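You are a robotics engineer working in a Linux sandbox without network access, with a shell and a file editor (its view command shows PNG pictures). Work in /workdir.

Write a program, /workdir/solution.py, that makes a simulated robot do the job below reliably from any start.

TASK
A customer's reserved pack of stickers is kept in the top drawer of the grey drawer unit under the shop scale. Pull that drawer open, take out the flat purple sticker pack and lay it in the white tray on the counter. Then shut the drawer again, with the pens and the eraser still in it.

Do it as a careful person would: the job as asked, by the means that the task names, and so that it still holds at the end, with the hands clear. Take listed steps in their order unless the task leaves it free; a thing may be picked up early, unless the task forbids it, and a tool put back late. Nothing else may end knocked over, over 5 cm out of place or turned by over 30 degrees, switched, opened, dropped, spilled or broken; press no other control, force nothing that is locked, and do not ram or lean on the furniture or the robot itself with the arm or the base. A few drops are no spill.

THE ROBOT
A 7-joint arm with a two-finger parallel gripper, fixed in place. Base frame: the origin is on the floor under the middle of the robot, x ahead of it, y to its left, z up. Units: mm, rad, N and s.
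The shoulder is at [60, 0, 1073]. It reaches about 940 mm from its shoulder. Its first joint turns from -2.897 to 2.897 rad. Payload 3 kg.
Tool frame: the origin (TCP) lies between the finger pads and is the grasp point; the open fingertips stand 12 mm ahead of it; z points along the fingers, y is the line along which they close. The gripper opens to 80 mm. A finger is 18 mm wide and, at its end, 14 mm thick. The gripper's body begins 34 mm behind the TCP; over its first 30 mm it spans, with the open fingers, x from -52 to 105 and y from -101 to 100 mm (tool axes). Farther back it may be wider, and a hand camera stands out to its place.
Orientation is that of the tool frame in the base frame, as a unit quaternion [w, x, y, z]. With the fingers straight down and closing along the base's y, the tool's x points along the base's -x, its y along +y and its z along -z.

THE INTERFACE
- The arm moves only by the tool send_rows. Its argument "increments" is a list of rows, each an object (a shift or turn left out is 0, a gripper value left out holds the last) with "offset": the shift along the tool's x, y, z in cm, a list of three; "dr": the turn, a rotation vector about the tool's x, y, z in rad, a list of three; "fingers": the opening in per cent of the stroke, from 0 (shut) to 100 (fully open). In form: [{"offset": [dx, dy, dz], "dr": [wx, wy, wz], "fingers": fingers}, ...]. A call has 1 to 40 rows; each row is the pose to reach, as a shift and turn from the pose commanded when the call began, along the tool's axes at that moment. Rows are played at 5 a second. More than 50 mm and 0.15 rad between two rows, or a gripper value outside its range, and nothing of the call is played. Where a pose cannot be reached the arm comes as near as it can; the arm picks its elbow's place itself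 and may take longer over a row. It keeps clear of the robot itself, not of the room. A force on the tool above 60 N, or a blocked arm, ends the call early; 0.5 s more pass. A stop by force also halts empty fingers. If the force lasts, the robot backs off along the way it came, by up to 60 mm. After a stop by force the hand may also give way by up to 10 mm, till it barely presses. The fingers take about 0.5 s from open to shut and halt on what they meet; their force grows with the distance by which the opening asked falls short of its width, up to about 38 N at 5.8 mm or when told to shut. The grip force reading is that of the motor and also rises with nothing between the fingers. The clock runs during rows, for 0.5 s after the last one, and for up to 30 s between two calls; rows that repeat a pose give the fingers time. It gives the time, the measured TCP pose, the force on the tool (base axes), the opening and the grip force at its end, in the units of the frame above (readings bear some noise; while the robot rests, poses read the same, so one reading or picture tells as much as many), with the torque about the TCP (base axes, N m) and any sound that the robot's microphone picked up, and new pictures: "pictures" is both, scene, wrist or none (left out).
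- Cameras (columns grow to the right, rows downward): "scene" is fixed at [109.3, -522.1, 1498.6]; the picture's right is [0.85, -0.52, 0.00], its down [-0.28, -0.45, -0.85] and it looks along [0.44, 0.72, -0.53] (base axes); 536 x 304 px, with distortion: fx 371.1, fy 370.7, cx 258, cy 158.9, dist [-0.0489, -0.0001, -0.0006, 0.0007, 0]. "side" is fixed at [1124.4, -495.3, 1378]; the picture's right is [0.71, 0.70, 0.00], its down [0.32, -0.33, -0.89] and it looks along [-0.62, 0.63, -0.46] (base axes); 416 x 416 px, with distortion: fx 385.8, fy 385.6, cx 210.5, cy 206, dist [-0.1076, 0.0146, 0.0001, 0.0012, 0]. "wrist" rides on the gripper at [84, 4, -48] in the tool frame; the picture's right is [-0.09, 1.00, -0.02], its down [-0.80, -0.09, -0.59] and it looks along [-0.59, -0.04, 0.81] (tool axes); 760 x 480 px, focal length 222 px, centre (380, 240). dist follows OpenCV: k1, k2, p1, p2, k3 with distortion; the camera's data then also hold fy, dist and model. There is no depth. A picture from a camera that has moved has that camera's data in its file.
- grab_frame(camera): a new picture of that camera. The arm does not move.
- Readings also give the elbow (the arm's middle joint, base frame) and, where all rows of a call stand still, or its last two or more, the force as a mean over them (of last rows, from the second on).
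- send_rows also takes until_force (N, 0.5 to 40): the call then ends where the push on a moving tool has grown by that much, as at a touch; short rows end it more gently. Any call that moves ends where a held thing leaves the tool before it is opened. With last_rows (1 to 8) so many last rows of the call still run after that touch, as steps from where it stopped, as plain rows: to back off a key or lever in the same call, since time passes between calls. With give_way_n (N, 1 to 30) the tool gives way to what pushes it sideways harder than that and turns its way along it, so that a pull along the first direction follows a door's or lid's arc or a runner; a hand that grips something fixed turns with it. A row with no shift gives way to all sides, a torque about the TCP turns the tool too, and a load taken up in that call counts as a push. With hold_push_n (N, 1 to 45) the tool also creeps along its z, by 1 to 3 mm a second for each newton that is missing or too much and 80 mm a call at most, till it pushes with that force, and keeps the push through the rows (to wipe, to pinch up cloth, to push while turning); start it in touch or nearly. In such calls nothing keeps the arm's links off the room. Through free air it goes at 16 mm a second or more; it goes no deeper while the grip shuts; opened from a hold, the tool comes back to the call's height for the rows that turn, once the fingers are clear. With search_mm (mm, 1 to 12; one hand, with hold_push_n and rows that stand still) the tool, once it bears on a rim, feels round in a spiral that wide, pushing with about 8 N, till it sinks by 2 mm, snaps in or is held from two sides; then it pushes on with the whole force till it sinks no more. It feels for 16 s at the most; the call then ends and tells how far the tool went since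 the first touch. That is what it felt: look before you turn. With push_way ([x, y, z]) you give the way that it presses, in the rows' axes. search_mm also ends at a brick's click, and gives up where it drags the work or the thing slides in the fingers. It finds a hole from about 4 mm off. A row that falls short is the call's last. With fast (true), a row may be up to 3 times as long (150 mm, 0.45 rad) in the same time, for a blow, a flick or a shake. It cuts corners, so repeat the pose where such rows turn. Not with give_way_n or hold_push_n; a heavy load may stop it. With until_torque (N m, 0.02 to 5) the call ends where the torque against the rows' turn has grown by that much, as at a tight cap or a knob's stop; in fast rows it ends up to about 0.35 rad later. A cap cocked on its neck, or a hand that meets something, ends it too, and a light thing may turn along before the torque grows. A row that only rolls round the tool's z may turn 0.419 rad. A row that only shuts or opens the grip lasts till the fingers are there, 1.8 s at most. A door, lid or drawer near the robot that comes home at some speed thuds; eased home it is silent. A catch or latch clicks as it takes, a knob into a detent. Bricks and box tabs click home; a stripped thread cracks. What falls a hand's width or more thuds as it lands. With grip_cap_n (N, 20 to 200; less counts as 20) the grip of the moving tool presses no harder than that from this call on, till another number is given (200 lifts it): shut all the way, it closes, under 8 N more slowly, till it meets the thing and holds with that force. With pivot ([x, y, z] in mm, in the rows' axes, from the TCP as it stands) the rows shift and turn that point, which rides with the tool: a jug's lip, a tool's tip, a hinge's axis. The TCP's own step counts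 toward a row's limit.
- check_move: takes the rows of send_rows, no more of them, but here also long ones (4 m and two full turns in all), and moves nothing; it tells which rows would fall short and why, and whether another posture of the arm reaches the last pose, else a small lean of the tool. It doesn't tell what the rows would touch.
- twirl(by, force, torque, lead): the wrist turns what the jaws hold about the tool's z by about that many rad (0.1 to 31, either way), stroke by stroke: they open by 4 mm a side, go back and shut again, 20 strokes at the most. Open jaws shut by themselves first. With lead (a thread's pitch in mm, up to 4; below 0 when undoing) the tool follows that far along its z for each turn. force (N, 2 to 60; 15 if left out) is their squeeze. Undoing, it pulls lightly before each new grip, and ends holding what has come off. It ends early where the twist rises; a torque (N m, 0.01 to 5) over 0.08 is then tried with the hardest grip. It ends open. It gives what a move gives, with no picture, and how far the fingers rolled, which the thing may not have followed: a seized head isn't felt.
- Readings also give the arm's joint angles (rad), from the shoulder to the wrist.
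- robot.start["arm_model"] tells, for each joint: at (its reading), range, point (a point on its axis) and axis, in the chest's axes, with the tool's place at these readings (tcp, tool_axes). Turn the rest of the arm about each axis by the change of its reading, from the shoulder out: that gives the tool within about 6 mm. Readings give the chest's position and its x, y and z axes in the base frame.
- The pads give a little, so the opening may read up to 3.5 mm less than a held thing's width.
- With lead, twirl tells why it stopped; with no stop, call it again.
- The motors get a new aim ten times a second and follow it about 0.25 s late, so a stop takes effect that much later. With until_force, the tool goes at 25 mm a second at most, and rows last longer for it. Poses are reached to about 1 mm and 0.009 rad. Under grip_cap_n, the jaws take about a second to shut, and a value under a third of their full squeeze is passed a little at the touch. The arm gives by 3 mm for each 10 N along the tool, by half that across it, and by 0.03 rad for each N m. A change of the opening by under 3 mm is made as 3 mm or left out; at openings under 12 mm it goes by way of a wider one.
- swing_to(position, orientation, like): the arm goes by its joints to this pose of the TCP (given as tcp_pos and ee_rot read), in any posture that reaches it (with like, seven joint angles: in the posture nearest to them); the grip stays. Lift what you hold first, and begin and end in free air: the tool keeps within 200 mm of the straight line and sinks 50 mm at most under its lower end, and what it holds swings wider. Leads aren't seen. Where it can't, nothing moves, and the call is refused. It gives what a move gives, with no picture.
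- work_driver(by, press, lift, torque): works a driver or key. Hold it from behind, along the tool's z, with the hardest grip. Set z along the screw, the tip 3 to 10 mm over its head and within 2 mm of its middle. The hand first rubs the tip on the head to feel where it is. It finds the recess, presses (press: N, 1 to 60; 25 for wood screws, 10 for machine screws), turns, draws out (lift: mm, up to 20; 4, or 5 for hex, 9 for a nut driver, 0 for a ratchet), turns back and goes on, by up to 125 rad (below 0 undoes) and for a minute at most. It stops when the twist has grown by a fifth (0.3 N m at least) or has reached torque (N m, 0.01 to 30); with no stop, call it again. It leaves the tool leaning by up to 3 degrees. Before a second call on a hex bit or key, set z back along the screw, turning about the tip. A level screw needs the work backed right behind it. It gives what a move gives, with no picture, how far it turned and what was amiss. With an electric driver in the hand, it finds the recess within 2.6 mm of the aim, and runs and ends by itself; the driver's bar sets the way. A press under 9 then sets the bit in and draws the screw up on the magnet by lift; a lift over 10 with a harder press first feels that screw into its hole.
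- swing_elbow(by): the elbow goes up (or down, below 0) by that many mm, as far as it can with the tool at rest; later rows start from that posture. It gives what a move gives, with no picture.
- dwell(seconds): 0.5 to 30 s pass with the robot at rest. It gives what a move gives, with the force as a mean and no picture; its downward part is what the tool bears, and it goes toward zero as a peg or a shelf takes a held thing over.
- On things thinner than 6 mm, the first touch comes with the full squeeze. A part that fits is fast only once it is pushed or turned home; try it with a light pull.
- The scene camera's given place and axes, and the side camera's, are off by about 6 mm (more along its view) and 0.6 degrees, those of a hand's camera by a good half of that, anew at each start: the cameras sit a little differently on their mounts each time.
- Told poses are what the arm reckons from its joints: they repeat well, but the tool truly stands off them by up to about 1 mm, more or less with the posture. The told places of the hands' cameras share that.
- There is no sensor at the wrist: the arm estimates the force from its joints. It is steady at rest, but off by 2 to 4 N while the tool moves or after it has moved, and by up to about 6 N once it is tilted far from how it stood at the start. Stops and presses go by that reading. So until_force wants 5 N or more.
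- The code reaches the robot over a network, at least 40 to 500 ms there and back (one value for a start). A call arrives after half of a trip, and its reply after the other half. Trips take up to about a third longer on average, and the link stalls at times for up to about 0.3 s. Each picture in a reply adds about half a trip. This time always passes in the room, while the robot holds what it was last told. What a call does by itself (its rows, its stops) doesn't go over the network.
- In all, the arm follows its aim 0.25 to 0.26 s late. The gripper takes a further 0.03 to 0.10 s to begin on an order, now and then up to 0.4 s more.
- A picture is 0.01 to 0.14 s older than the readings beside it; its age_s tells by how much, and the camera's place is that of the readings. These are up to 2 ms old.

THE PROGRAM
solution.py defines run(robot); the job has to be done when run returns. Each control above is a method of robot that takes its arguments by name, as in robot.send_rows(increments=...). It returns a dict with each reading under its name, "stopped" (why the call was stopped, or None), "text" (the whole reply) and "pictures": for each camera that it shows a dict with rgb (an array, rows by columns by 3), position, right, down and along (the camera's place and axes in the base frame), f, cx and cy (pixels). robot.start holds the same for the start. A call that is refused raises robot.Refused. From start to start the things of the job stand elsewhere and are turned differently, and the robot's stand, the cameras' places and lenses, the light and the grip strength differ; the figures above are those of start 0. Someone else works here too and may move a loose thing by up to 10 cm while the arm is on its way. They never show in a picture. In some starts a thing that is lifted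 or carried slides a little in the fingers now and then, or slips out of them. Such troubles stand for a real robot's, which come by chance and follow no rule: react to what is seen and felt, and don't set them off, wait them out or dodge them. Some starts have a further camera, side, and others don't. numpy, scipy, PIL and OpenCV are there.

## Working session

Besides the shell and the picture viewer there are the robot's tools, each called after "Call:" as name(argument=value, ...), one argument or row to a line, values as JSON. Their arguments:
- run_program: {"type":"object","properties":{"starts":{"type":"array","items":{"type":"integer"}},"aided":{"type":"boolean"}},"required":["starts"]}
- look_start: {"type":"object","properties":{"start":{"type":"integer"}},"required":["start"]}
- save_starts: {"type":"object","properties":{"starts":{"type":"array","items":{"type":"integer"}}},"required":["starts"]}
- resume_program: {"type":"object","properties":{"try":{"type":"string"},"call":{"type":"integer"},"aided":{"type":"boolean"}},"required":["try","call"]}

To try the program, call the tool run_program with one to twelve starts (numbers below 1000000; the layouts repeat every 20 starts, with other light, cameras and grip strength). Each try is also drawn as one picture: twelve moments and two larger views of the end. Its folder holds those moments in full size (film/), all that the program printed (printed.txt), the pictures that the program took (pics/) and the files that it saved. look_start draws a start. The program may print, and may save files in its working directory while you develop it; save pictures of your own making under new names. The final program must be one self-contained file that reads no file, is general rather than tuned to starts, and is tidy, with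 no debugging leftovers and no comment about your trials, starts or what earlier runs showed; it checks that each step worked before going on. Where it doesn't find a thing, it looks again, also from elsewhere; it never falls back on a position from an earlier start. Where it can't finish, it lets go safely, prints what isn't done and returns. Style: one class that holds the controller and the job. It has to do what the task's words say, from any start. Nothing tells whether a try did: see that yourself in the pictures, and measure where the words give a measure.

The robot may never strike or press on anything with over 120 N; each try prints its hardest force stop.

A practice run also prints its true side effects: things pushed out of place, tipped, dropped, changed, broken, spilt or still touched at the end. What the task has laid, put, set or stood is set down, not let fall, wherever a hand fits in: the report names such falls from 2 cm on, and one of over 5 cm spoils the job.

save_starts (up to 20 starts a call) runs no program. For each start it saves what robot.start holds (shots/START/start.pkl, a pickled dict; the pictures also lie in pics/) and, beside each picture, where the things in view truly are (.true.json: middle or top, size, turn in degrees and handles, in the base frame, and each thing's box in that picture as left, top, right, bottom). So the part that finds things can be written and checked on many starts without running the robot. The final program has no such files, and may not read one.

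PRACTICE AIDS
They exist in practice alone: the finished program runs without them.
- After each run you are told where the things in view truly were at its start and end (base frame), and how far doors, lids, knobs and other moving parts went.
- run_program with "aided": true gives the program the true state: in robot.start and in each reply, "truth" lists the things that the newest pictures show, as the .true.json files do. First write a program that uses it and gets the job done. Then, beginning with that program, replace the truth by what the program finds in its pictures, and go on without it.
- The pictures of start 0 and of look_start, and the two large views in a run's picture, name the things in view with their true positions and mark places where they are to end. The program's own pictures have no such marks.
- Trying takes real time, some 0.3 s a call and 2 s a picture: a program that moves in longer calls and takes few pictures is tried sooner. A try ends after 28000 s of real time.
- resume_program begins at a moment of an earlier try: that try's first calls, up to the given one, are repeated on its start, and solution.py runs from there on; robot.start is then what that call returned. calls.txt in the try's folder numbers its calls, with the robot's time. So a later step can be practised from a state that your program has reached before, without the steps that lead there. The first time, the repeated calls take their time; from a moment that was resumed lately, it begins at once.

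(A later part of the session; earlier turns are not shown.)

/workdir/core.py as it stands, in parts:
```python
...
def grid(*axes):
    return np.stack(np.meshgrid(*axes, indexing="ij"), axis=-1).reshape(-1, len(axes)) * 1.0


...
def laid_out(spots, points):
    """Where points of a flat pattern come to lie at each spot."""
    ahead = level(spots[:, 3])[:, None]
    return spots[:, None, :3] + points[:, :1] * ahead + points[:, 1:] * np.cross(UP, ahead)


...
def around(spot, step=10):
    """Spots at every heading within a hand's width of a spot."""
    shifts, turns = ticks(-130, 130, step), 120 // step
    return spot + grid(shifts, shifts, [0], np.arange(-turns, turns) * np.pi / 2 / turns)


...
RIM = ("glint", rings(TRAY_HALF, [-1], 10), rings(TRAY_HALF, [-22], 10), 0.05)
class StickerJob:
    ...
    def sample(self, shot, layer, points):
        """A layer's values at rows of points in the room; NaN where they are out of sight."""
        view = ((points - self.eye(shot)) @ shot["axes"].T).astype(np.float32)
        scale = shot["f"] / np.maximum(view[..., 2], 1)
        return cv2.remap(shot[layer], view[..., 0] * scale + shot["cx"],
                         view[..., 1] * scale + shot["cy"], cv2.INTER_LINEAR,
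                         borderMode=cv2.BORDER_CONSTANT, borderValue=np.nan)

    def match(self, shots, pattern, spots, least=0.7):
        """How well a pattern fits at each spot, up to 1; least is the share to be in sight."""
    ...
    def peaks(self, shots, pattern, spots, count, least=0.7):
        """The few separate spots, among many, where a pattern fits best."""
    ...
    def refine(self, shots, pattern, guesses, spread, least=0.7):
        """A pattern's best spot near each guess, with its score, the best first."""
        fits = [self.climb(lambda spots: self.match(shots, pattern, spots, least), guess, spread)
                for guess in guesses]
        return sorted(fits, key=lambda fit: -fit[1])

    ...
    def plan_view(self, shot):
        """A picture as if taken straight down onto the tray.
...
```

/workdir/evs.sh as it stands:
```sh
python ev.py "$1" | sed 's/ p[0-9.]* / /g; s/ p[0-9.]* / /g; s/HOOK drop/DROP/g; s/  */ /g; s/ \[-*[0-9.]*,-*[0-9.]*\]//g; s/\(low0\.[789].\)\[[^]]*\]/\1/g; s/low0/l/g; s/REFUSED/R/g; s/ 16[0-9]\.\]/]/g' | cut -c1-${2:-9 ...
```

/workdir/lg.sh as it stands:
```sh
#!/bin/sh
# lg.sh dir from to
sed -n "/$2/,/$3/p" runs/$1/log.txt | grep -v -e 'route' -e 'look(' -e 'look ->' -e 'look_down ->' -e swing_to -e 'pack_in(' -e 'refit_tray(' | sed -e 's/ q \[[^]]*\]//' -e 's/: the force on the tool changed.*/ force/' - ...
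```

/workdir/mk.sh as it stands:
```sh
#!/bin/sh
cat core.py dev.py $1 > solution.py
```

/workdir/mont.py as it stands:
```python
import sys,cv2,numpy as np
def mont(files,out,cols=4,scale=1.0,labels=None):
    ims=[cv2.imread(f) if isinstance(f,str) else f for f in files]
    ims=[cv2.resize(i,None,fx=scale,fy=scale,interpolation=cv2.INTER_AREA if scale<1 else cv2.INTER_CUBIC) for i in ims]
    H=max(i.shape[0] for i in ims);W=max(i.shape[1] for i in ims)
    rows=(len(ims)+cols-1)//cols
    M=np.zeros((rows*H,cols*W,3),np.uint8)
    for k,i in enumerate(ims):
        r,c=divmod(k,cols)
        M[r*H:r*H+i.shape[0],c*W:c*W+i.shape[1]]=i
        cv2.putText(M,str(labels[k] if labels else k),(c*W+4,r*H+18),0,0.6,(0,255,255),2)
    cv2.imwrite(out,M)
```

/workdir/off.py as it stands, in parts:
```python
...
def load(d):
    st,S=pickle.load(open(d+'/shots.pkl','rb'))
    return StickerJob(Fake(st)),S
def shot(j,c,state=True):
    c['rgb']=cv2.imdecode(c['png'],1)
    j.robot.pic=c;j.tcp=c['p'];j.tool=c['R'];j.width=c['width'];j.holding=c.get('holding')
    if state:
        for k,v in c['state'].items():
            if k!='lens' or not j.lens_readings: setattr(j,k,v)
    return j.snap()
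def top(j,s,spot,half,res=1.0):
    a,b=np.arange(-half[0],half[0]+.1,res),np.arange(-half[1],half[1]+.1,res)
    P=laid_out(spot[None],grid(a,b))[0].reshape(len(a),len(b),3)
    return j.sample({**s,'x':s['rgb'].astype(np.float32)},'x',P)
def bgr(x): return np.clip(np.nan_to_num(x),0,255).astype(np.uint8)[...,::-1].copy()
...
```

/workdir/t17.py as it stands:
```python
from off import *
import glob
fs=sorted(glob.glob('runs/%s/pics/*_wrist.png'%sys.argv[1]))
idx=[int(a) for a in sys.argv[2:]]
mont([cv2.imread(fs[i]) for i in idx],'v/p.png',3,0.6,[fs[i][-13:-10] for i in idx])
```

View /workdir/v/p.png

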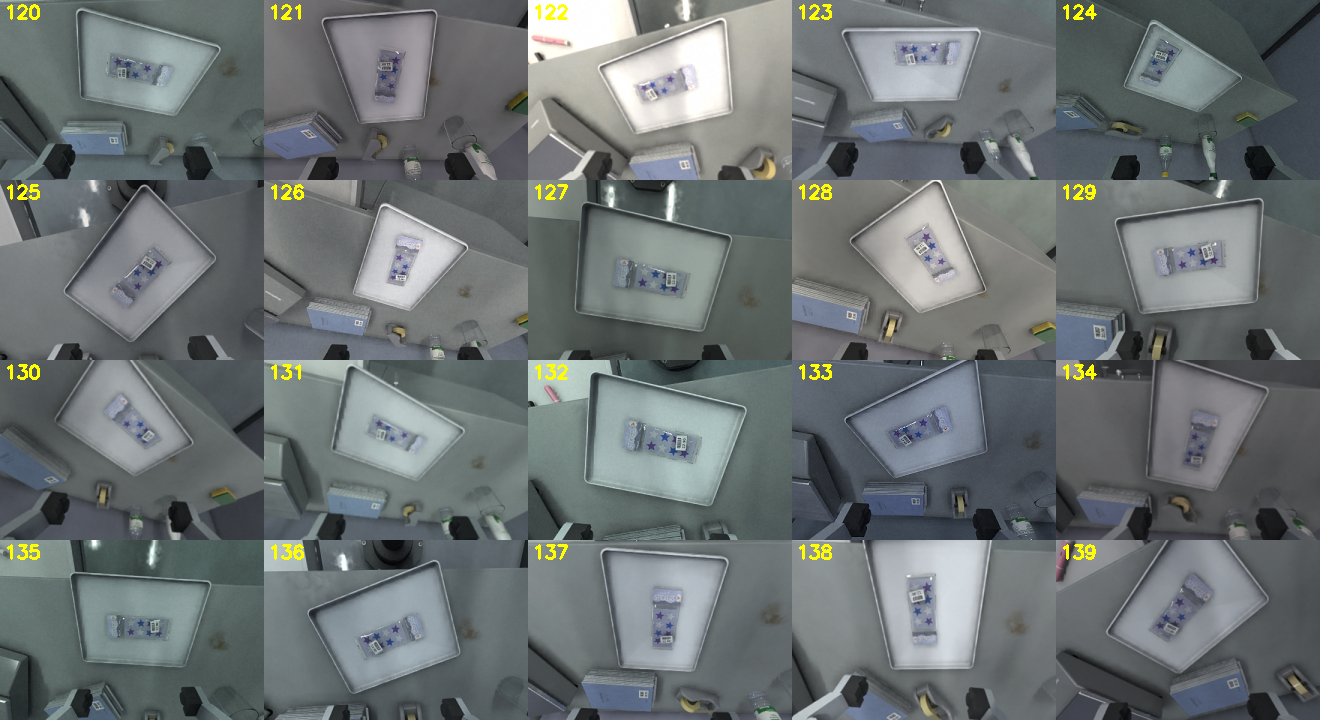

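Call:
run_program(
  starts=[4140,4141,4142,4143,4144,4145,4146,4147,4148,4149],
)

```text
start 4140: the program ran to its end; ended at 161 s after 67 calls; force stops 0; side effects: none; picture: runs/029_start4140/film.png
truly, at the start (base frame, mm): top supply unit drawer middle [929.0, 223.0, 782.0], slid to 94.7 (shut 0.0, open 475.0); sticker pack middle [874.0, 176.0, 771.0], turned -97.0 degrees; weighing tray top [628.0, 549.0, 906.0], turned 119.0 degrees
truly, at the end (base frame, mm): top supply unit drawer middle [997.0, 288.0, 782.0], slid to 0.0 (shut 0.0, open 475.0); sticker pack middle [619.0, 544.0, 914.0], turned 31.0 degrees; weighing tray top [628.0, 549.0, 906.0], turned 119.0 degrees; shop scale tare button middle [1049.0, 143.0, 968.0], slid to -0.0 (shut 0.0, open 2.0)
truly, parts that move: top supply unit drawer slides from 0 (shut) to 475 (open) mm: 94.7 at the start, 0 to 448.2 on the way, 0 at the end; shop scale tare button slides from 0 (shut) to 2 (open) mm: -0 at the start, -0 to -0 on the way, -0 at the end; second supply unit drawer slides from 0 (shut) to 475 (open) mm: 0 at the start, 0 to 0 on the way, 0 at the end; third supply unit drawer slides from 0 (shut) to 475 (open) mm: 0 at the start, 0 to 0 on the way, 0 at the end

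start 4141: the program ran to its end; ended at 161 s after 72 calls; force stops 0; side effects: none; picture: runs/029_start4141/film.png
truly, at the start (base frame, mm): top supply unit drawer middle [553.0, 751.0, 773.0], slid to 88.8 (shut 0.0, open 475.0); sticker pack middle [624.0, 654.0, 761.0], turned 119.0 degrees; weighing tray top [8.0, 774.0, 897.0], turned 100.0 degrees; weighing tray middle [8.0, 774.0, 903.0], turned 100.0 degrees
truly, at the end (base frame, mm): top supply unit drawer middle [555.0, 839.0, 773.0], slid to 0.0 (shut 0.0, open 475.0); sticker pack middle [8.0, 773.0, 905.0], turned -5.0 degrees; weighing tray top [8.0, 774.0, 897.0], turned 100.0 degrees; shop scale tare button middle [584.0, 785.0, 958.0], slid to -0.0 (shut 0.0, open 2.0)
truly, parts that move: top supply unit drawer slides from 0 (shut) to 475 (open) mm: 88.8 at the start, -0 to 445.8 on the way, 0 at the end; shop scale tare button slides from 0 (shut) to 2 (open) mm: -0 at the start, -0 to -0 on the way, -0 at the end; second supply unit drawer slides from 0 (shut) to 475 (open) mm: 0 at the start, 0 to 0 on the way, 0 at the end; supply cupboard door turns from 0 (shut) to 108 (open) degrees: 0 at the start, 0 to 0 on the way, 0 at the end; third supply unit drawer slides from 0 (shut) to 475 (open) mm: 0 at the start, 0 to 0 on the way, 0 at the end

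start 4142: the program ran to its end; ended at 187 s after 87 calls; force stops 0; side effects: none; picture: runs/029_start4142/film.png
truly, at the start (base frame, mm): top supply unit drawer middle [829.0, -464.0, 773.0], slid to 55.1 (shut 0.0, open 475.0); sticker pack middle [874.0, -605.0, 761.0], turned 12.0 degrees; weighing tray top [760.0, -139.0, 897.0], turned -79.0 degrees; weighing tray middle [760.0, -139.0, 903.0], turned -79.0 degrees
truly, at the end (base frame, mm): top supply unit drawer middle [884.0, -460.0, 773.0], slid to 0.1 (shut 0.0, open 475.0); sticker pack middle [749.0, -140.0, 905.0], turned 12.0 degrees; weighing tray top [760.0, -139.0, 897.0], turned -79.0 degrees; shop scale tare button middle [877.0, -652.0, 958.0], slid to -0.0 (shut 0.0, open 2.0); weighing tray middle [760.0, -139.0, 903.0], turned -79.0 degrees; shop scale middle [970.0, -527.0, 1104.0], turned -59.0 degrees
truly, parts that move: top supply unit drawer slides from 0 (shut) to 475 (open) mm: 55.1 at the start, 0.1 to 443.9 on the way, 0.1 at the end; shop scale tare button slides from 0 (shut) to 2 (open) mm: -0 at the start, -0 to -0 on the way, -0 at the end; second supply unit drawer slides from 0 (shut) to 475 (open) mm: 0 at the start, 0 to 0 on the way, 0 at the end; third supply unit drawer slides from 0 (shut) to 475 (open) mm: 0 at the start, 0 to 0 on the way, 0 at the end

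start 4143: the program ran to its end; ended at 164 s after 69 calls; force stops 0; side effects: none; picture: runs/029_start4143/film.png
truly, at the start (base frame, mm): top supply unit drawer middle [876.0, 482.0, 779.0], slid to 0.0 (shut 0.0, open 475.0); weighing tray top [552.0, 664.0, 903.0], turned 147.0 degrees
truly, at the end (base frame, mm): top supply unit drawer middle [876.0, 482.0, 779.0], slid to 0.0 (shut 0.0, open 475.0); sticker pack middle [510.0, 638.0, 911.0], turned 57.0 degrees; weighing tray top [553.0, 664.0, 903.0], turned 147.0 degrees; shop scale tare button middle [890.0, 396.0, 965.0], slid to -0.0 (shut 0.0, open 2.0); shop scale middle [1004.0, 502.0, 1110.0], turned -70.0 degrees
truly, parts that move: top supply unit drawer slides from 0 (shut) to 475 (open) mm: 0 at the start, 0 to 445 on the way, 0 at the end; shop scale tare button slides from 0 (shut) to 2 (open) mm: -0 at the start, -0 to -0 on the way, -0 at the end; second supply unit drawer slides from 0 (shut) to 475 (open) mm: 0 at the start, 0 to 0 on the way, 0 at the end; third supply unit drawer slides from 0 (shut) to 475 (open) mm: 0 at the start, 0 to 0 on the way, 0 at the end

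start 4144: the program ran to its end; ended at 187 s after 78 calls; force stops 0; side effects: none; picture: runs/029_start4144/film.png
truly, at the start (base frame, mm): top supply unit drawer middle [811.0, 392.0, 776.0], slid to 83.9 (shut 0.0, open 475.0); sticker pack middle [744.0, 459.0, 764.0], turned 123.0 degrees; weighing tray top [388.0, 840.0, 900.0], turned 123.0 degrees
truly, at the end (base frame, mm): top supply unit drawer middle [877.0, 444.0, 776.0], slid to 0.0 (shut 0.0, open 475.0); sticker pack middle [436.0, 745.0, 908.0], turned -58.0 degrees; weighing tray top [394.0, 827.0, 900.0], turned 123.0 degrees; shop scale middle [1011.0, 432.0, 1107.0], turned -28.0 degrees
truly, parts that move: top supply unit drawer slides from 0 (shut) to 475 (open) mm: 83.9 at the start, -0 to 445 on the way, 0 at the end; shop scale tare button slides from 0 (shut) to 2 (open) mm: -0 at the start, -0 to -0 on the way, -0 at the end; second supply unit drawer slides from 0 (shut) to 475 (open) mm: 0 at the start, 0 to 0 on the way, 0 at the end; supply cupboard door turns from 0 (shut) to 108 (open) degrees: 0 at the start, 0 to 0 on the way, 0 at the end; third supply unit drawer slides from 0 (shut) to 475 (open) mm: 0 at the start, 0 to 0 on the way, 0 at the end

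start 4145: the program ran to its end; ended at 181 s after 86 calls; force stops 0; side effects: none; picture: runs/029_start4145/film.png
truly, at the start (base frame, mm): top supply unit drawer middle [689.0, 617.0, 772.0], slid to 54.8 (shut 0.0, open 475.0); sticker pack middle [651.0, 537.0, 760.0], turned -177.0 degrees; weighing tray top [123.0, 565.0, 896.0], turned -142.0 degrees; weighing tray middle [123.0, 565.0, 902.0], turned -142.0 degrees
truly, at the end (base frame, mm): top supply unit drawer middle [689.0, 672.0, 772.0], slid to 0.1 (shut 0.0, open 475.0); sticker pack middle [113.0, 565.0, 904.0], turned -52.0 degrees; weighing tray top [123.0, 565.0, 896.0], turned -142.0 degrees
truly, parts that move: top supply unit drawer slides from 0 (shut) to 475 (open) mm: 54.8 at the start, 0.1 to 448.2 on the way, 0.1 at the end; second supply unit drawer slides from 0 (shut) to 475 (open) mm: 0 at the start, 0 to 0 on the way, 0 at the end; third supply unit drawer slides from 0 (shut) to 475 (open) mm: 0 at the start, 0 to 0 on the way, 0 at the end; supply cupboard door turns from 0 (shut) to 108 (open) degrees: 0 at the start, 0 to 0 on the way, 0 at the end; shop scale tare button slides from 0 (shut) to 2 (open) mm: -0 at the start, -0 to -0 on the way, -0 at the end

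start 4146: the program ran to its end; ended at 166 s after 68 calls; force stops 0; side effects: none; picture: runs/029_start4146/film.png
truly, at the start (base frame, mm): top supply unit drawer middle [786.0, 587.0, 777.0], slid to 0.0 (shut 0.0, open 475.0); weighing tray top [393.0, 788.0, 901.0], turned 41.0 degrees
truly, at the end (base frame, mm): top supply unit drawer middle [786.0, 587.0, 777.0], slid to 0.0 (shut 0.0, open 475.0); sticker pack middle [382.0, 787.0, 909.0], turned 131.0 degrees; weighing tray top [393.0, 788.0, 901.0], turned 41.0 degrees; shop scale tare button middle [771.0, 528.0, 962.0], slid to -0.0 (shut 0.0, open 2.0); shop scale middle [911.0, 597.0, 1108.0], turned -87.0 degrees
truly, parts that move: top supply unit drawer slides from 0 (shut) to 475 (open) mm: 0 at the start, 0 to 446.6 on the way, 0 at the end; shop scale tare button slides from 0 (shut) to 2 (open) mm: -0 at the start, -0 to -0 on the way, -0 at the end; second supply unit drawer slides from 0 (shut) to 475 (open) mm: 0 at the start, 0 to 0 on the way, 0 at the end; third supply unit drawer slides from 0 (shut) to 475 (open) mm: 0 at the start, 0 to 0 on the way, 0 at the end

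start 4147: the program ran to its end; ended at 177 s after 70 calls; force stops 0; side effects: none; picture: runs/029_start4147/film.png
truly, at the start (base frame, mm): top supply unit drawer middle [829.0, -393.0, 780.0], slid to 0.0 (shut 0.0, open 475.0); weighing tray top [700.0, 34.0, 904.0], turned -99.0 degrees; weighing tray middle [700.0, 34.0, 910.0], turned -99.0 degrees
truly, at the end (base frame, mm): top supply unit drawer middle [829.0, -393.0, 780.0], slid to 0.0 (shut 0.0, open 475.0); sticker pack middle [702.0, 38.0, 912.0], turned 172.0 degrees; weighing tray top [701.0, 34.0, 904.0], turned -99.0 degrees; shop scale tare button middle [823.0, -589.0, 965.0], slid to -0.0 (shut 0.0, open 2.0); shop scale middle [918.0, -466.0, 1111.0], turned -61.0 degrees
truly, parts that move: top supply unit drawer slides from 0 (shut) to 475 (open) mm: 0 at the start, 0 to 444.2 on the way, 0 at the end; shop scale tare button slides from 0 (shut) to 2 (open) mm: -0 at the start, -0 to -0 on the way, -0 at the end; second supply unit drawer slides from 0 (shut) to 475 (open) mm: 0 at the start, 0 to 0 on the way, 0 at the end; third supply unit drawer slides from 0 (shut) to 475 (open) mm: 0 at the start, 0 to 0 on the way, 0 at the end

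start 4148: the program ran to its end; ended at 172 s after 70 calls; force stops 0; side effects: none; picture: runs/029_start4148/film.png
truly, at the start (base frame, mm): top supply unit drawer middle [723.0, 555.0, 774.0], slid to 0.0 (shut 0.0, open 475.0); weighing tray top [293.0, 784.0, 898.0], turned -74.0 degrees; weighing tray middle [293.0, 784.0, 904.0], turned -74.0 degrees
truly, at the end (base frame, mm): top supply unit drawer middle [723.0, 555.0, 774.0], slid to 0.0 (shut 0.0, open 475.0); sticker pack middle [269.0, 759.0, 906.0], turned 16.0 degrees; weighing tray top [293.0, 784.0, 898.0], turned -74.0 degrees; shop scale tare button middle [872.0, 419.0, 960.0], slid to -0.0 (shut 0.0, open 2.0); shop scale middle [856.0, 574.0, 1105.0], turned -17.0 degrees
truly, parts that move: top supply unit drawer slides from 0 (shut) to 475 (open) mm: 0 at the start, 0 to 391.7 on the way, 0 at the end; shop scale tare button slides from 0 (shut) to 2 (open) mm: -0 at the start, -0 to -0 on the way, -0 at the end; second supply unit drawer slides from 0 (shut) to 475 (open) mm: 0 at the start, 0 to 0 on the way, 0 at the end; third supply unit drawer slides from 0 (shut) to 475 (open) mm: 0 at the start, 0 to 0 on the way, 0 at the end

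start 4149: the program ran to its end; ended at 182 s after 83 calls; force stops 0; side effects: none; picture: runs/029_start4149/film.png
truly, at the start (base frame, mm): top supply unit drawer middle [766.0, 272.0, 782.0], slid to 0.0 (shut 0.0, open 475.0); weighing tray top [369.0, 575.0, 906.0], turned 157.0 degrees; weighing tray middle [369.0, 575.0, 912.0], turned 157.0 degrees
truly, at the end (base frame, mm): top supply unit drawer middle [766.0, 272.0, 782.0], slid to 0.0 (shut 0.0, open 475.0); sticker pack middle [371.0, 562.0, 914.0], turned -113.0 degrees; weighing tray top [370.0, 575.0, 906.0], turned 157.0 degrees; shop scale tare button middle [736.0, 207.0, 967.0], slid to -0.0 (shut 0.0, open 2.0); shop scale middle [880.0, 266.0, 1113.0], turned -91.0 degrees
truly, parts that move: top supply unit drawer slides from 0 (shut) to 475 (open) mm: 0 at the start, 0 to 302 on the way, 0 at the end; shop scale tare button slides from 0 (shut) to 2 (open) mm: -0 at the start, -0 to -0 on the way, -0 at the end; second supply unit drawer slides from 0 (shut) to 475 (open) mm: 0 at the start, 0 to 0 on the way, 0 at the end; third supply unit drawer slides from 0 (shut) to 475 (open) mm: 0 at the start, 0 to 0 on the way, 0 at the end
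```

Call:
run_program(
  starts=[4150,4151,4152,4153,4154,4155,4156,4157,4158,4159],
)

```text
start 4150: the program ran to its end; ended at 171 s after 69 calls; force stops 0; side effects: none; picture: runs/030_start4150/film.png
truly, at the start (base frame, mm): top supply unit drawer middle [688.0, 482.0, 779.0], slid to 39.8 (shut 0.0, open 475.0); weighing tray top [281.0, 776.0, 903.0], turned -57.0 degrees; weighing tray middle [281.0, 776.0, 909.0], turned -57.0 degrees
truly, at the end (base frame, mm): top supply unit drawer middle [715.0, 512.0, 779.0], slid to 0.0 (shut 0.0, open 475.0); sticker pack middle [261.0, 766.0, 911.0], turned -147.0 degrees; weighing tray top [281.0, 776.0, 903.0], turned -57.0 degrees; shop scale middle [849.0, 526.0, 1110.0], turned 13.0 degrees
truly, parts that move: top supply unit drawer slides from 0 (shut) to 475 (open) mm: 39.8 at the start, 0 to 346.2 on the way, 0 at the end; second supply unit drawer slides from 0 (shut) to 475 (open) mm: 0 at the start, 0 to 0 on the way, 0 at the end; third supply unit drawer slides from 0 (shut) to 475 (open) mm: 0 at the start, 0 to 0 on the way, 0 at the end

start 4151: the program ran to its end; ended at 163 s after 69 calls; force stops 0; side effects: none; picture: runs/030_start4151/film.png
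truly, at the start (base frame, mm): top supply unit drawer middle [894.0, 380.0, 786.0], slid to 27.4 (shut 0.0, open 475.0); weighing tray top [578.0, 599.0, 910.0], turned 114.0 degrees
truly, at the end (base frame, mm): top supply unit drawer middle [916.0, 397.0, 786.0], slid to 0.0 (shut 0.0, open 475.0); sticker pack middle [568.0, 598.0, 918.0], turned 25.0 degrees; weighing tray top [579.0, 599.0, 910.0], turned 114.0 degrees; shop scale tare button middle [951.0, 266.0, 971.0], slid to -0.0 (shut 0.0, open 2.0); shop scale middle [1033.0, 398.0, 1117.0], turned -55.0 degrees
truly, parts that move: top supply unit drawer slides from 0 (shut) to 475 (open) mm: 27.4 at the start, 0 to 447 on the way, 0 at the end; shop scale tare button slides from 0 (shut) to 2 (open) mm: -0 at the start, -0 to -0 on the way, -0 at the end; second supply unit drawer slides from 0 (shut) to 475 (open) mm: 0 at the start, 0 to 0 on the way, 0 at the end; third supply unit drawer slides from 0 (shut) to 475 (open) mm: 0 at the start, 0 to 0 on the way, 0 at the end

start 4152: the program ran to its end; ended at 157 s after 70 calls; force stops 0; side effects: none; picture: runs/030_start4152/film.png
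truly, at the start (base frame, mm): top supply unit drawer middle [617.0, 674.0, 770.0], slid to 0.0 (shut 0.0, open 475.0); weighing tray top [255.0, 587.0, 894.0], turned 154.0 degrees; weighing tray middle [255.0, 587.0, 900.0], turned 154.0 degrees
truly, at the end (base frame, mm): top supply unit drawer middle [617.0, 674.0, 770.0], slid to 0.0 (shut 0.0, open 475.0); sticker pack middle [248.0, 573.0, 902.0], turned -115.0 degrees; weighing tray top [255.0, 587.0, 894.0], turned 154.0 degrees; shop scale tare button middle [767.0, 625.0, 955.0], slid to -0.0 (shut 0.0, open 2.0); shop scale middle [705.0, 768.0, 1101.0], turned 1.0 degrees; weighing tray middle [255.0, 587.0, 900.0], turned 154.0 degrees
truly, parts that move: top supply unit drawer slides from 0 (shut) to 475 (open) mm: 0 at the start, 0 to 445.1 on the way, 0 at the end; shop scale tare button slides from 0 (shut) to 2 (open) mm: -0 at the start, -0 to -0 on the way, -0 at the end; second supply unit drawer slides from 0 (shut) to 475 (open) mm: 0 at the start, 0 to 0 on the way, 0 at the end; third supply unit drawer slides from 0 (shut) to 475 (open) mm: 0 at the start, 0 to 0 on the way, 0 at the end

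start 4153: the program ran to its end; ended at 155 s after 67 calls; force stops 0; side effects: none; picture: runs/030_start4153/film.png
truly, at the start (base frame, mm): top supply unit drawer middle [465.0, 776.0, 786.0], slid to 88.2 (shut 0.0, open 475.0); sticker pack middle [439.0, 797.0, 774.0], turned 104.0 degrees; weighing tray top [104.0, 788.0, 910.0], turned 23.0 degrees
truly, at the end (base frame, mm): top supply unit drawer middle [470.0, 864.0, 786.0], slid to 0.0 (shut 0.0, open 475.0); sticker pack middle [115.0, 778.0, 918.0], turned 113.0 degrees; weighing tray top [104.0, 789.0, 910.0], turned 23.0 degrees; shop scale tare button middle [592.0, 786.0, 971.0], slid to -0.0 (shut 0.0, open 2.0); shop scale middle [560.0, 938.0, 1117.0], turned -11.0 degrees
truly, parts that move: top supply unit drawer slides from 0 (shut) to 475 (open) mm: 88.2 at the start, -0 to 427 on the way, 0 at the end; shop scale tare button slides from 0 (shut) to 2 (open) mm: -0 at the start, -0 to -0 on the way, -0 at the end; second supply unit drawer slides from 0 (shut) to 475 (open) mm: 0 at the start, 0 to 0 on the way, 0 at the end; third supply unit drawer slides from 0 (shut) to 475 (open) mm: 0 at the start, 0 to 0 on the way, 0 at the end

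start 4154: the program ran to its end; ended at 196 s after 86 calls; force stops 0; side effects: none; picture: runs/030_start4154/film.png
truly, at the start (base frame, mm): top supply unit drawer middle [968.0, 95.0, 772.0], slid to 91.7 (shut 0.0, open 475.0); sticker pack middle [882.0, 58.0, 761.0], turned -11.0 degrees; weighing tray top [615.0, 508.0, 896.0], turned -153.0 degrees
truly, at the end (base frame, mm): top supply unit drawer middle [1040.0, 152.0, 772.0], slid to 0.0 (shut 0.0, open 475.0); sticker pack middle [616.0, 520.0, 904.0], turned 116.0 degrees; weighing tray top [615.0, 508.0, 896.0], turned -153.0 degrees; shop scale tare button middle [1087.0, 25.0, 958.0], slid to -0.0 (shut 0.0, open 2.0)
truly, parts that move: top supply unit drawer slides from 0 (shut) to 475 (open) mm: 91.7 at the start, 0 to 444.9 on the way, 0 at the end; shop scale tare button slides from 0 (shut) to 2 (open) mm: -0 at the start, -0 to -0 on the way, -0 at the end; second supply unit drawer slides from 0 (shut) to 475 (open) mm: 0 at the start, 0 to 0 on the way, 0 at the end; supply cupboard door turns from 0 (shut) to 108 (open) degrees: 0 at the start, 0 to 0 on the way, 0 at the end; third supply unit drawer slides from 0 (shut) to 475 (open) mm: 0 at the start, 0 to 0 on the way, 0 at the end

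start 4155: the program ran to its end; ended at 175 s after 69 calls; force stops 0; side effects: none; picture: runs/030_start4155/film.png
truly, at the start (base frame, mm): top supply unit drawer middle [377.0, 860.0, 785.0], slid to 0.0 (shut 0.0, open 475.0); weighing tray top [-48.0, 697.0, 909.0], turned 3.0 degrees
truly, at the end (base frame, mm): top supply unit drawer middle [377.0, 860.0, 785.0], slid to 0.3 (shut 0.0, open 475.0); sticker pack middle [-47.0, 705.0, 917.0], turned -87.0 degrees; weighing tray top [-48.0, 697.0, 909.0], turned 3.0 degrees; shop scale tare button middle [468.0, 798.0, 970.0], slid to -0.0 (shut 0.0, open 2.0); shop scale middle [450.0, 953.0, 1116.0], turned -16.0 degrees
truly, parts that move: top supply unit drawer slides from 0 (shut) to 475 (open) mm: 0 at the start, 0 to 388.9 on the way, 0.3 at the end; shop scale tare button slides from 0 (shut) to 2 (open) mm: -0 at the start, -0 to -0 on the way, -0 at the end; second supply unit drawer slides from 0 (shut) to 475 (open) mm: 0 at the start, 0 to 0 on the way, 0 at the end; third supply unit drawer slides from 0 (shut) to 475 (open) mm: 0 at the start, 0 to 0 on the way, 0 at the end

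start 4156: the program ran to its end; ended at 156 s after 70 calls; force stops 0; side effects: none; picture: runs/030_start4156/film.png
truly, at the start (base frame, mm): top supply unit drawer middle [511.0, 615.0, 774.0], slid to 43.0 (shut 0.0, open 475.0); weighing tray top [47.0, 550.0, 898.0], turned -160.0 degrees
truly, at the end (base frame, mm): top supply unit drawer middle [510.0, 657.0, 774.0], slid to 0.0 (shut 0.0, open 475.0); sticker pack middle [49.0, 558.0, 906.0], turned 110.0 degrees; weighing tray top [47.0, 550.0, 898.0], turned -160.0 degrees; shop scale middle [576.0, 745.0, 1105.0], turned 44.0 degrees
truly, parts that move: top supply unit drawer slides from 0 (shut) to 475 (open) mm: 43 at the start, -0 to 447.7 on the way, 0 at the end; shop scale tare button slides from 0 (shut) to 2 (open) mm: -0 at the start, -0 to -0 on the way, -0 at the end; second supply unit drawer slides from 0 (shut) to 475 (open) mm: 0 at the start, 0 to 0 on the way, 0 at the end; third supply unit drawer slides from 0 (shut) to 475 (open) mm: 0 at the start, 0 to 0 on the way, 0 at the end

start 4157: the program ran to its end; ended at 176 s after 70 calls; force stops 0; side effects: none; picture: runs/030_start4157/film.png
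truly, at the start (base frame, mm): top supply unit drawer middle [526.0, 796.0, 775.0], slid to 50.6 (shut 0.0, open 475.0); sticker pack middle [482.0, 793.0, 763.0], turned 68.0 degrees; weighing tray top [122.0, 790.0, 899.0], turned 84.0 degrees
truly, at the end (base frame, mm): top supply unit drawer middle [528.0, 847.0, 775.0], slid to 0.0 (shut 0.0, open 475.0); sticker pack middle [108.0, 784.0, 907.0], turned 174.0 degrees; weighing tray top [122.0, 790.0, 899.0], turned 84.0 degrees; shop scale tare button middle [706.0, 816.0, 960.0], slid to -0.0 (shut 0.0, open 2.0); shop scale middle [607.0, 936.0, 1106.0], turned 17.0 degrees
truly, parts that move: top supply unit drawer slides from 0 (shut) to 475 (open) mm: 50.6 at the start, -0 to 445.9 on the way, 0 at the end; shop scale tare button slides from 0 (shut) to 2 (open) mm: -0 at the start, -0 to -0 on the way, -0 at the end; second supply unit drawer slides from 0 (shut) to 475 (open) mm: 0 at the start, 0 to 0 on the way, 0 at the end; third supply unit drawer slides from 0 (shut) to 475 (open) mm: 0 at the start, 0 to 0 on the way, 0 at the end

start 4158: the program ran to its end; ended at 178 s after 71 calls; force stops 0; side effects: none; picture: runs/030_start4158/film.png
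truly, at the start (base frame, mm): top supply unit drawer middle [572.0, 736.0, 770.0], slid to 40.7 (shut 0.0, open 475.0); weighing tray top [112.0, 687.0, 894.0], turned 93.0 degrees; weighing tray middle [112.0, 687.0, 900.0], turned 93.0 degrees
truly, at the end (base frame, mm): top supply unit drawer middle [573.0, 777.0, 770.0], slid to 0.0 (shut 0.0, open 475.0); sticker pack middle [124.0, 685.0, 902.0], turned 2.0 degrees; weighing tray top [112.0, 687.0, 894.0], turned 93.0 degrees; shop scale tare button middle [698.0, 728.0, 955.0], slid to -0.0 (shut 0.0, open 2.0); shop scale middle [653.0, 877.0, 1101.0], turned -6.0 degrees
truly, parts that move: top supply unit drawer slides from 0 (shut) to 475 (open) mm: 40.7 at the start, 0 to 444.4 on the way, 0 at the end; shop scale tare button slides from 0 (shut) to 2 (open) mm: -0 at the start, -0 to -0 on the way, -0 at the end; second supply unit drawer slides from 0 (shut) to 475 (open) mm: 0 at the start, 0 to 0 on the way, 0 at the end; third supply unit drawer slides from 0 (shut) to 475 (open) mm: 0 at the start, 0 to 0 on the way, 0 at the end

start 4159: the program ran to its end; ended at 166 s after 76 calls; force stops 0; side effects: none; picture: runs/030_start4159/film.png
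truly, at the start (base frame, mm): top supply unit drawer middle [579.0, 817.0, 779.0], slid to 0.0 (shut 0.0, open 475.0); weighing tray top [291.0, 716.0, 903.0], turned -152.0 degrees
truly, at the end (base frame, mm): top supply unit drawer middle [579.0, 817.0, 779.0], slid to 0.0 (shut 0.0, open 475.0); sticker pack middle [300.0, 704.0, 911.0], turned 118.0 degrees; weighing tray top [291.0, 716.0, 903.0], turned -152.0 degrees; weighing tray middle [291.0, 716.0, 909.0], turned -152.0 degrees; shop scale tare button middle [785.0, 806.0, 964.0], slid to -0.0 (shut 0.0, open 2.0)
truly, parts that move: top supply unit drawer slides from 0 (shut) to 475 (open) mm: 0 at the start, 0 to 445.3 on the way, 0 at the end; shop scale tare button slides from 0 (shut) to 2 (open) mm: -0 at the start, -0 to -0 on the way, -0 at the end; second supply unit drawer slides from 0 (shut) to 475 (open) mm: 0 at the start, 0 to 0 on the way, 0 at the end; third supply unit drawer slides from 0 (shut) to 475 (open) mm: 0 at the start, 0 to 0 on the way, 0 at the end
```

```bash
cd /workdir && python - <<'EOF'
import glob,re
for d in sorted(glob.glob('runs/02[679]*')+glob.glob('runs/030*')):
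    s=''.join({'send_rows':'r','swing_to':'','grab_frame':'|','dwell':'D'}.get(l.split()[-1],'?') for l in open(d+'/calls.txt') if l[0].isdigit())
    s=re.sub(r'r+',lambda m:str(len(m[0])),s)
    print(d[14:],s)
EOF
sed -n 36,70p runs/029_start4144/calls.txt | tr '\n' ';'; ls runs/029_start4144/pics/*wrist.png | wc -l; python t17.py 029_start4144 -7 -6 -5 -4 -3 -2
```

```text
120 2|||||||8||1|1|5|4|10|
121 2|||||||8||1|1|6|4|10|
122 2|||||||9||1|1|5|4|10|
123 2|||||||9||1|1|7|2|4|||1|1|5|5|10|
124 2|||||||8||1|1|6||1|1|6||1|1|6||1|1|5|4|10|
125 2|||||||9||1|1|6||1|1|1|||||1|1|6|||||1|1|6|||||1|1|6|4|10|
126 2|||||||9||1|1|5D3|||1|1|5|4|10|
127 2|||||||9||1|1|5|4|10|
128 2|||||||9||1|1|5|4|9|
129 2|||||||8|2|4||2|4|||1|1|5|5|9|
130 2|||||||8||1|1|5|4|9|
131 2|||||||9||1|1|5|4|10|
132 2|||||||9||1|1|6||1|1|5D3||1|1|7||1|1|7||1|1|5|5|10|
133 1|||||||8||1|1|5|4|10|
134 2|||||||8||1|1|6|4|10|
135 2|||||||9||1|1|5|4|9|
136 2|||||||9||1|1|6|4|10|
137 2|||||||||9||1|1|5|4|10|
138 2|||||||9||1|1|5|4|10|
139 2|||||||9||1|1|5|4|10|
4140 2|||||||8||1|1|5|4|10|
4141 2|||||||8||1|1|6|4|10|
4142 2|||||||9||1|1|5D3||1|1|5|4|10|
4143 1|||||||9||1|1|5|4|10|
4144 2|||||||8||1|1|5|2|1|1|6|10|
4145 2|||||||9||1|1|7||1|1|6|4|10|
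4146 2|||||||9||1|1|5|4|10|
4147 1|||||||9||1|1|5|5|10|
4148 2|||||||9||1|1|5|4|9|
4149 1|||||||8|2|4|||1|1|5|4|9|
4150 2|||||||8||1|1|5|4|9|
4151 2|||||||9||1|1|5|4|10|
4152 2|||||||9||1|1|5|4|10|
4153 2|||||||8||1|1|5|4|10|
4154 2|||||||8||1|1|7||1|1|6|4|10|
4155 2|||||||9||1|1|5|4|9|
4156 2|||||||9||1|1|6|4|10|
4157 2|||||||9||1|1|5|4|10|
4158 2|||||||9||1|1|5|4|10|
4159 2|||||||9|||||1|1|5|4|10|
36 74.8 s send_rows;37 75.1 s grab_frame;38 80.7 s send_rows;39 81.0 s grab_frame;40 84.8 s send_rows;41 85.8 s send_rows;42 88.2 s send_rows;43 92.2 s send_rows;44 100.8 s send_rows;45 101.1 s grab_frame;46 102.3 s send_rows;47 104.7 s send_rows;48 105.0 s grab_frame;49 108.9 s send_rows;50 109.2 s grab_frame;51 111.2 s send_rows;52 111.5 s grab_frame;53 114.5 s send_rows;54 115.7 s send_rows;55 120.4 s send_rows;56 122.0 s send_rows;57 123.6 s send_rows;58 125.8 s send_rows;59 130.0 s swing_to;60 130.3 s grab_frame;61 135.3 s send_rows;62 137.8 s swing_to;63 140.6 s swing_to;64 143.6 s swing_to;65 145.4 s swing_to;66 148.8 s send_rows;67 150.4 s send_rows;68 157.0 s send_rows;69 163.6 s send_rows;70 170.2 s send_rows;18
```

View /workdir/v/p.png

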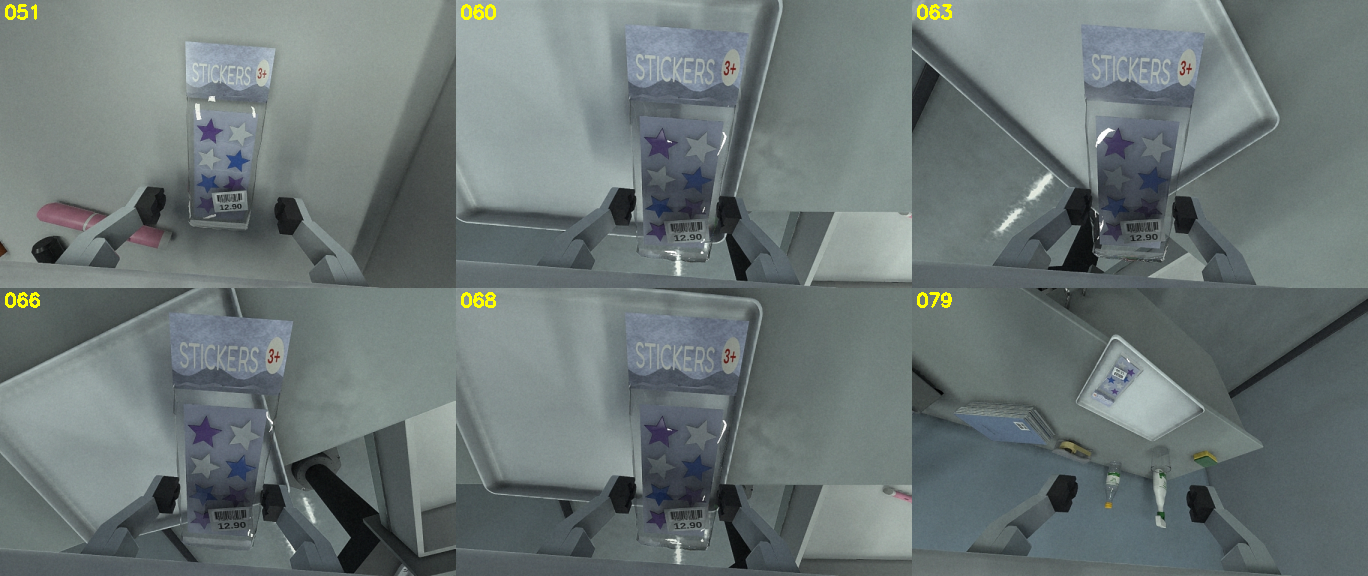

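```bash
cd /workdir && ./mk.sh
```

```text
(no output)
```

Call:
run_program(
  starts=[4144],
  aided=true,
)

```text
start 4144: the program ran to its end; ended at 189 s after 78 calls; force stops 0; side effects: none; picture: runs/031_start4144/film.png
truly, at the start (base frame, mm): top supply unit drawer middle [811.0, 392.0, 776.0], slid to 83.9 (shut 0.0, open 475.0); sticker pack middle [744.0, 459.0, 764.0], turned 123.0 degrees; weighing tray top [388.0, 840.0, 900.0], turned 123.0 degrees
truly, at the end (base frame, mm): top supply unit drawer middle [877.0, 444.0, 776.0], slid to 0.0 (shut 0.0, open 475.0); sticker pack middle [428.0, 769.0, 908.0], turned -56.0 degrees; weighing tray top [388.0, 841.0, 900.0], turned 123.0 degrees; shop scale middle [1011.0, 432.0, 1107.0], turned -28.0 degrees
truly, parts that move: top supply unit drawer slides from 0 (shut) to 475 (open) mm: 83.9 at the start, 0 to 444.7 on the way, 0 at the end; shop scale tare button slides from 0 (shut) to 2 (open) mm: -0 at the start, -0 to -0 on the way, -0 at the end; second supply unit drawer slides from 0 (shut) to 475 (open) mm: 0 at the start, 0 to 0 on the way, 0 at the end; supply cupboard door turns from 0 (shut) to 108 (open) degrees: 0 at the start, 0 to 0 on the way, 0 at the end; third supply unit drawer slides from 0 (shut) to 475 (open) mm: 0 at the start, 0 to 0 on the way, 0 at the end
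```

```bash
cd /workdir && cp core.py solution.py; ./evs.sh '031*' 900; grep -n "refit_tray ->\|update_opening\|place_unit ->" runs/031_start4144/log.txt | cut -c1-200; ./lg.sh 031_start4144 '^place' 'shut_drawer' | cut -c1-200
```

```text
031_start4144 g.89 g.87 g.88 g.95 F p.86@209,-95,-29 A l.89 w58.7 t0.59 TRACK_TRAY t1.00 t1.00 t1.00 g.99 V p.88@-91,-531,113 <click> home 
23:  place_unit -> True (0.2s) opening 79.6 TRUE now 83.9 home [-11.2   0.1  -6.3] yaw 0.3
36:  place_unit -> True (0.2s) opening 81.1 TRUE now 83.9 home [-6.7  1.6 -2.8] yaw -0.1
46:  place_unit -> True (0.3s) opening 79.6 TRUE now 83.9 home [-8.3  0.8 -2.6] yaw 0.1
56:  place_unit -> True (0.2s) opening 84.1 TRUE now 83.9 home [-2.5 -0.8 -0.8] yaw 0.2
75:  refit_tray -> True (0.2s) ERR [-1.4 -3.6] yaw -0.0
108:  update_opening([shot],60) -> False (0.0s) opening 444.9 TRUE now 444.7 home [-2.2 -1.1 -0.9] yaw -0.0
174:  refit_tray -> True (0.2s) ERR [-2.8 -3.9] yaw 0.1
219:    update_opening([shot],150) -> True (0.0s) opening 0.6 TRUE now 0.0 home [-2.7 -0.6 -1.5] yaw 0.1
place(-40.00,-0.24)
 #43 rows 16 t=94 u [169.6 -92.4 163.7] w 58.7 F [-0.5, 1.4, -0.2] 
 carry([[592.23 332.74 957.79],[622.58 402.48 957.79],[615.08 465.32 957.79],[393.88 751.74 957.79]],3.72,-0.24)
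 #44 rows 39 t=103 u [ -59.3 -542.1 164. ] w 58.7 F [-0.3, 0.8, 0.5] 
 carry -> True 
 #45 snap 11 tray 0.59
 #46 rows 1 t=105 u [ -59.3 -541.9 164. ] w 58.7 F [-0.1, 0.7, 0.3] 
 track_tray()
 #47 rows 8 {'until_force': 15} t=107 u [ -59.2 -541.6 188.9] w 58.7 F [0.0, 1.1, -0.6] 
 #48 snap 12 tray 1.00
 #49 rows 16 {'until_force': 15} t=111 u [ -57.6 -541.4 188.3] w 58.7 F [-0.1, 1.0, -0.8] 
 #50 snap 13 tray 1.00
 #51 rows 5 {'until_force': 15} t=114 u [ -59. -542.2 190.3] w 58.7 F [-0.2, 1.6, -0.3] 
 #52 snap 14 tray 1.00
 search glint 0.99 0.66 0.54
 track_tray -> None ERR [-1.2 -8. ] yaw 0.1
 #53 rows 3 t=117 u [ -58.9 -542. 163.8] w 58.7 F [0.1, 1.5, -0.1] 
 carry([[394.23 747.34 957.79]],3.72,-0.24)
 #54 rows 2 t=118 u [ -56.1 -538.1 163.2] w 58.7 F [0.6, 1.4, -0.3] 
 carry -> True 
 #55 rows 23 {'until_force': 5} t=123 u [ -56.7 -538.1 122.1] w 58.7 F [-0.7, 1.2, -1.1] STOP stopped in row 20 force
place -> True 
let_go()
 #56 rows 3 t=124 u [ -56.7 -538.1 122.2] w 79.7 F [-1.0, 1.1, -1.1] 
 #57 rows 4 t=126 u [ -57.2 -537.6 156.9] w 79.7 F [-1.5, 1.1, -0.1] 
 #58 rows 7 t=128 u [ 13.8 -501. 258.5] w 79.7 F [0.2, 1.9, 0.5] 
let_go -> None 
pack_in_tray()
 look_down([386.78 832.01 915.79],300,0.00)
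 #60 snap 15 
 search light 1.00 0.62 0.62
 refit_tray -> True ERR [-2.8 -3.9] yaw 0.1
 search purple 0.88 0.88 0.50
 pack_in -> [[425.94 763.28 906.79 0.59],0.88] u[ -91. -531. 113.] ERR [-4.9 -3.6] dz -1 yaw -0.5
pack_in_tray -> True 
shut_drawer()
```

```bash
cd /workdir && cat > t19.py <<'EOF'
from off import *
import json
j,S=load('runs/031_start4144')
c0=S[12];A0=np.array([c0['right'],c0['down'],c0['along']]);M=A0@c0['R'];L=(np.array(c0['position'])-c0['p'])@c0['R']
views=[];ims=[]
true=np.array([388,840,c0['state']['tray'][2],np.radians(123)])
for n in ('060','063','066','068'):
    c=json.load(open(f'runs/029_start4144/pics/{n}_wrist.json'));A=np.array([c['right'],c['down'],c['along']])
    R=Rotation.from_matrix(A.T@M).as_matrix();c.update(R=R,p=np.array(c['position'])-R@L,width=58.7,holding='pack',state=c0['state'],png=cv2.imencode('.png',cv2.imread(f'runs/029_start4144/pics/{n}_wrist.png')[...,::-1])[1])
    s=shot(j,c);v=j.plan_view(s);print(n,c['p'],j.match([v],RIM,true[None],least=0.18))
    views.append(v)
    a,b=np.arange(-200,200.1,1),np.arange(-160,160.1,1)
    P=laid_out(true[None],grid(a,b))[0].reshape(len(a),len(b),3)
    g=j.sample(v,'glint',P);im=bgr(np.dstack([g*600]*3));im[np.isnan(g)]=(80,0,0)
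    t=bgr(top(j,s,true,(200,160)))
    for x in (im,t): cv2.rectangle(x,(160-113,50),(160+113,350),(0,0,255),1)
    ims+= [t,im]
j.tray=c0['state']['tray']
for k in range(4):
    guesses=j.peaks(views[1:],RIM,around(j.tray,6),3,least=0.25)
    print([((s-true)[:2].round(1),round(np.degrees(s[3]-true[3])%180,1),round(sc,2)) for s,sc in j.refine(views[1:],RIM,guesses,(4,4,0,0.03),least=0.25)])
mont(ims[0::2]+ims[1::2],'v/p.png',4,0.9,['']*8)
EOF
python t19.py
```

```text
060 [413.31 746.98 959.01] [0.48]
063 [413.31 746.79 984.13] [1.]
066 [412.74 745.8  983.57] [1.]
068 [413.37 747.19 985.1 ] [1.]
[(array([ 1.8, -9.4]), np.float64(179.9), np.float64(0.92)), (array([19. , 46.9]), np.float64(85.4), np.float64(0.66)), (array([-34. ,  64.3]), np.float64(176.6), np.float64(0.56))]
[(array([ 2.6, -7.1]), np.float64(0.7), np.float64(0.91)), (array([13.3, 43.5]), np.float64(86.4), np.float64(0.66)), (array([-34.1,  64.3]), np.float64(176.6), np.float64(0.56))]
[(array([ 2. , -8.3]), np.float64(179.9), np.float64(0.91)), (array([19., 47.]), np.float64(85.4), np.float64(0.66)), (array([-34.6,  60.7]), np.float64(175.2), np.float64(0.55))]
[(array([ 3.4, -3.7]), np.float64(179.7), np.float64(0.91)), (array([13.4, 43.4]), np.float64(86.5), np.float64(0.66)), (array([-35.5,  69.2]), np.float64(174.5), np.float64(0.55))]
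```

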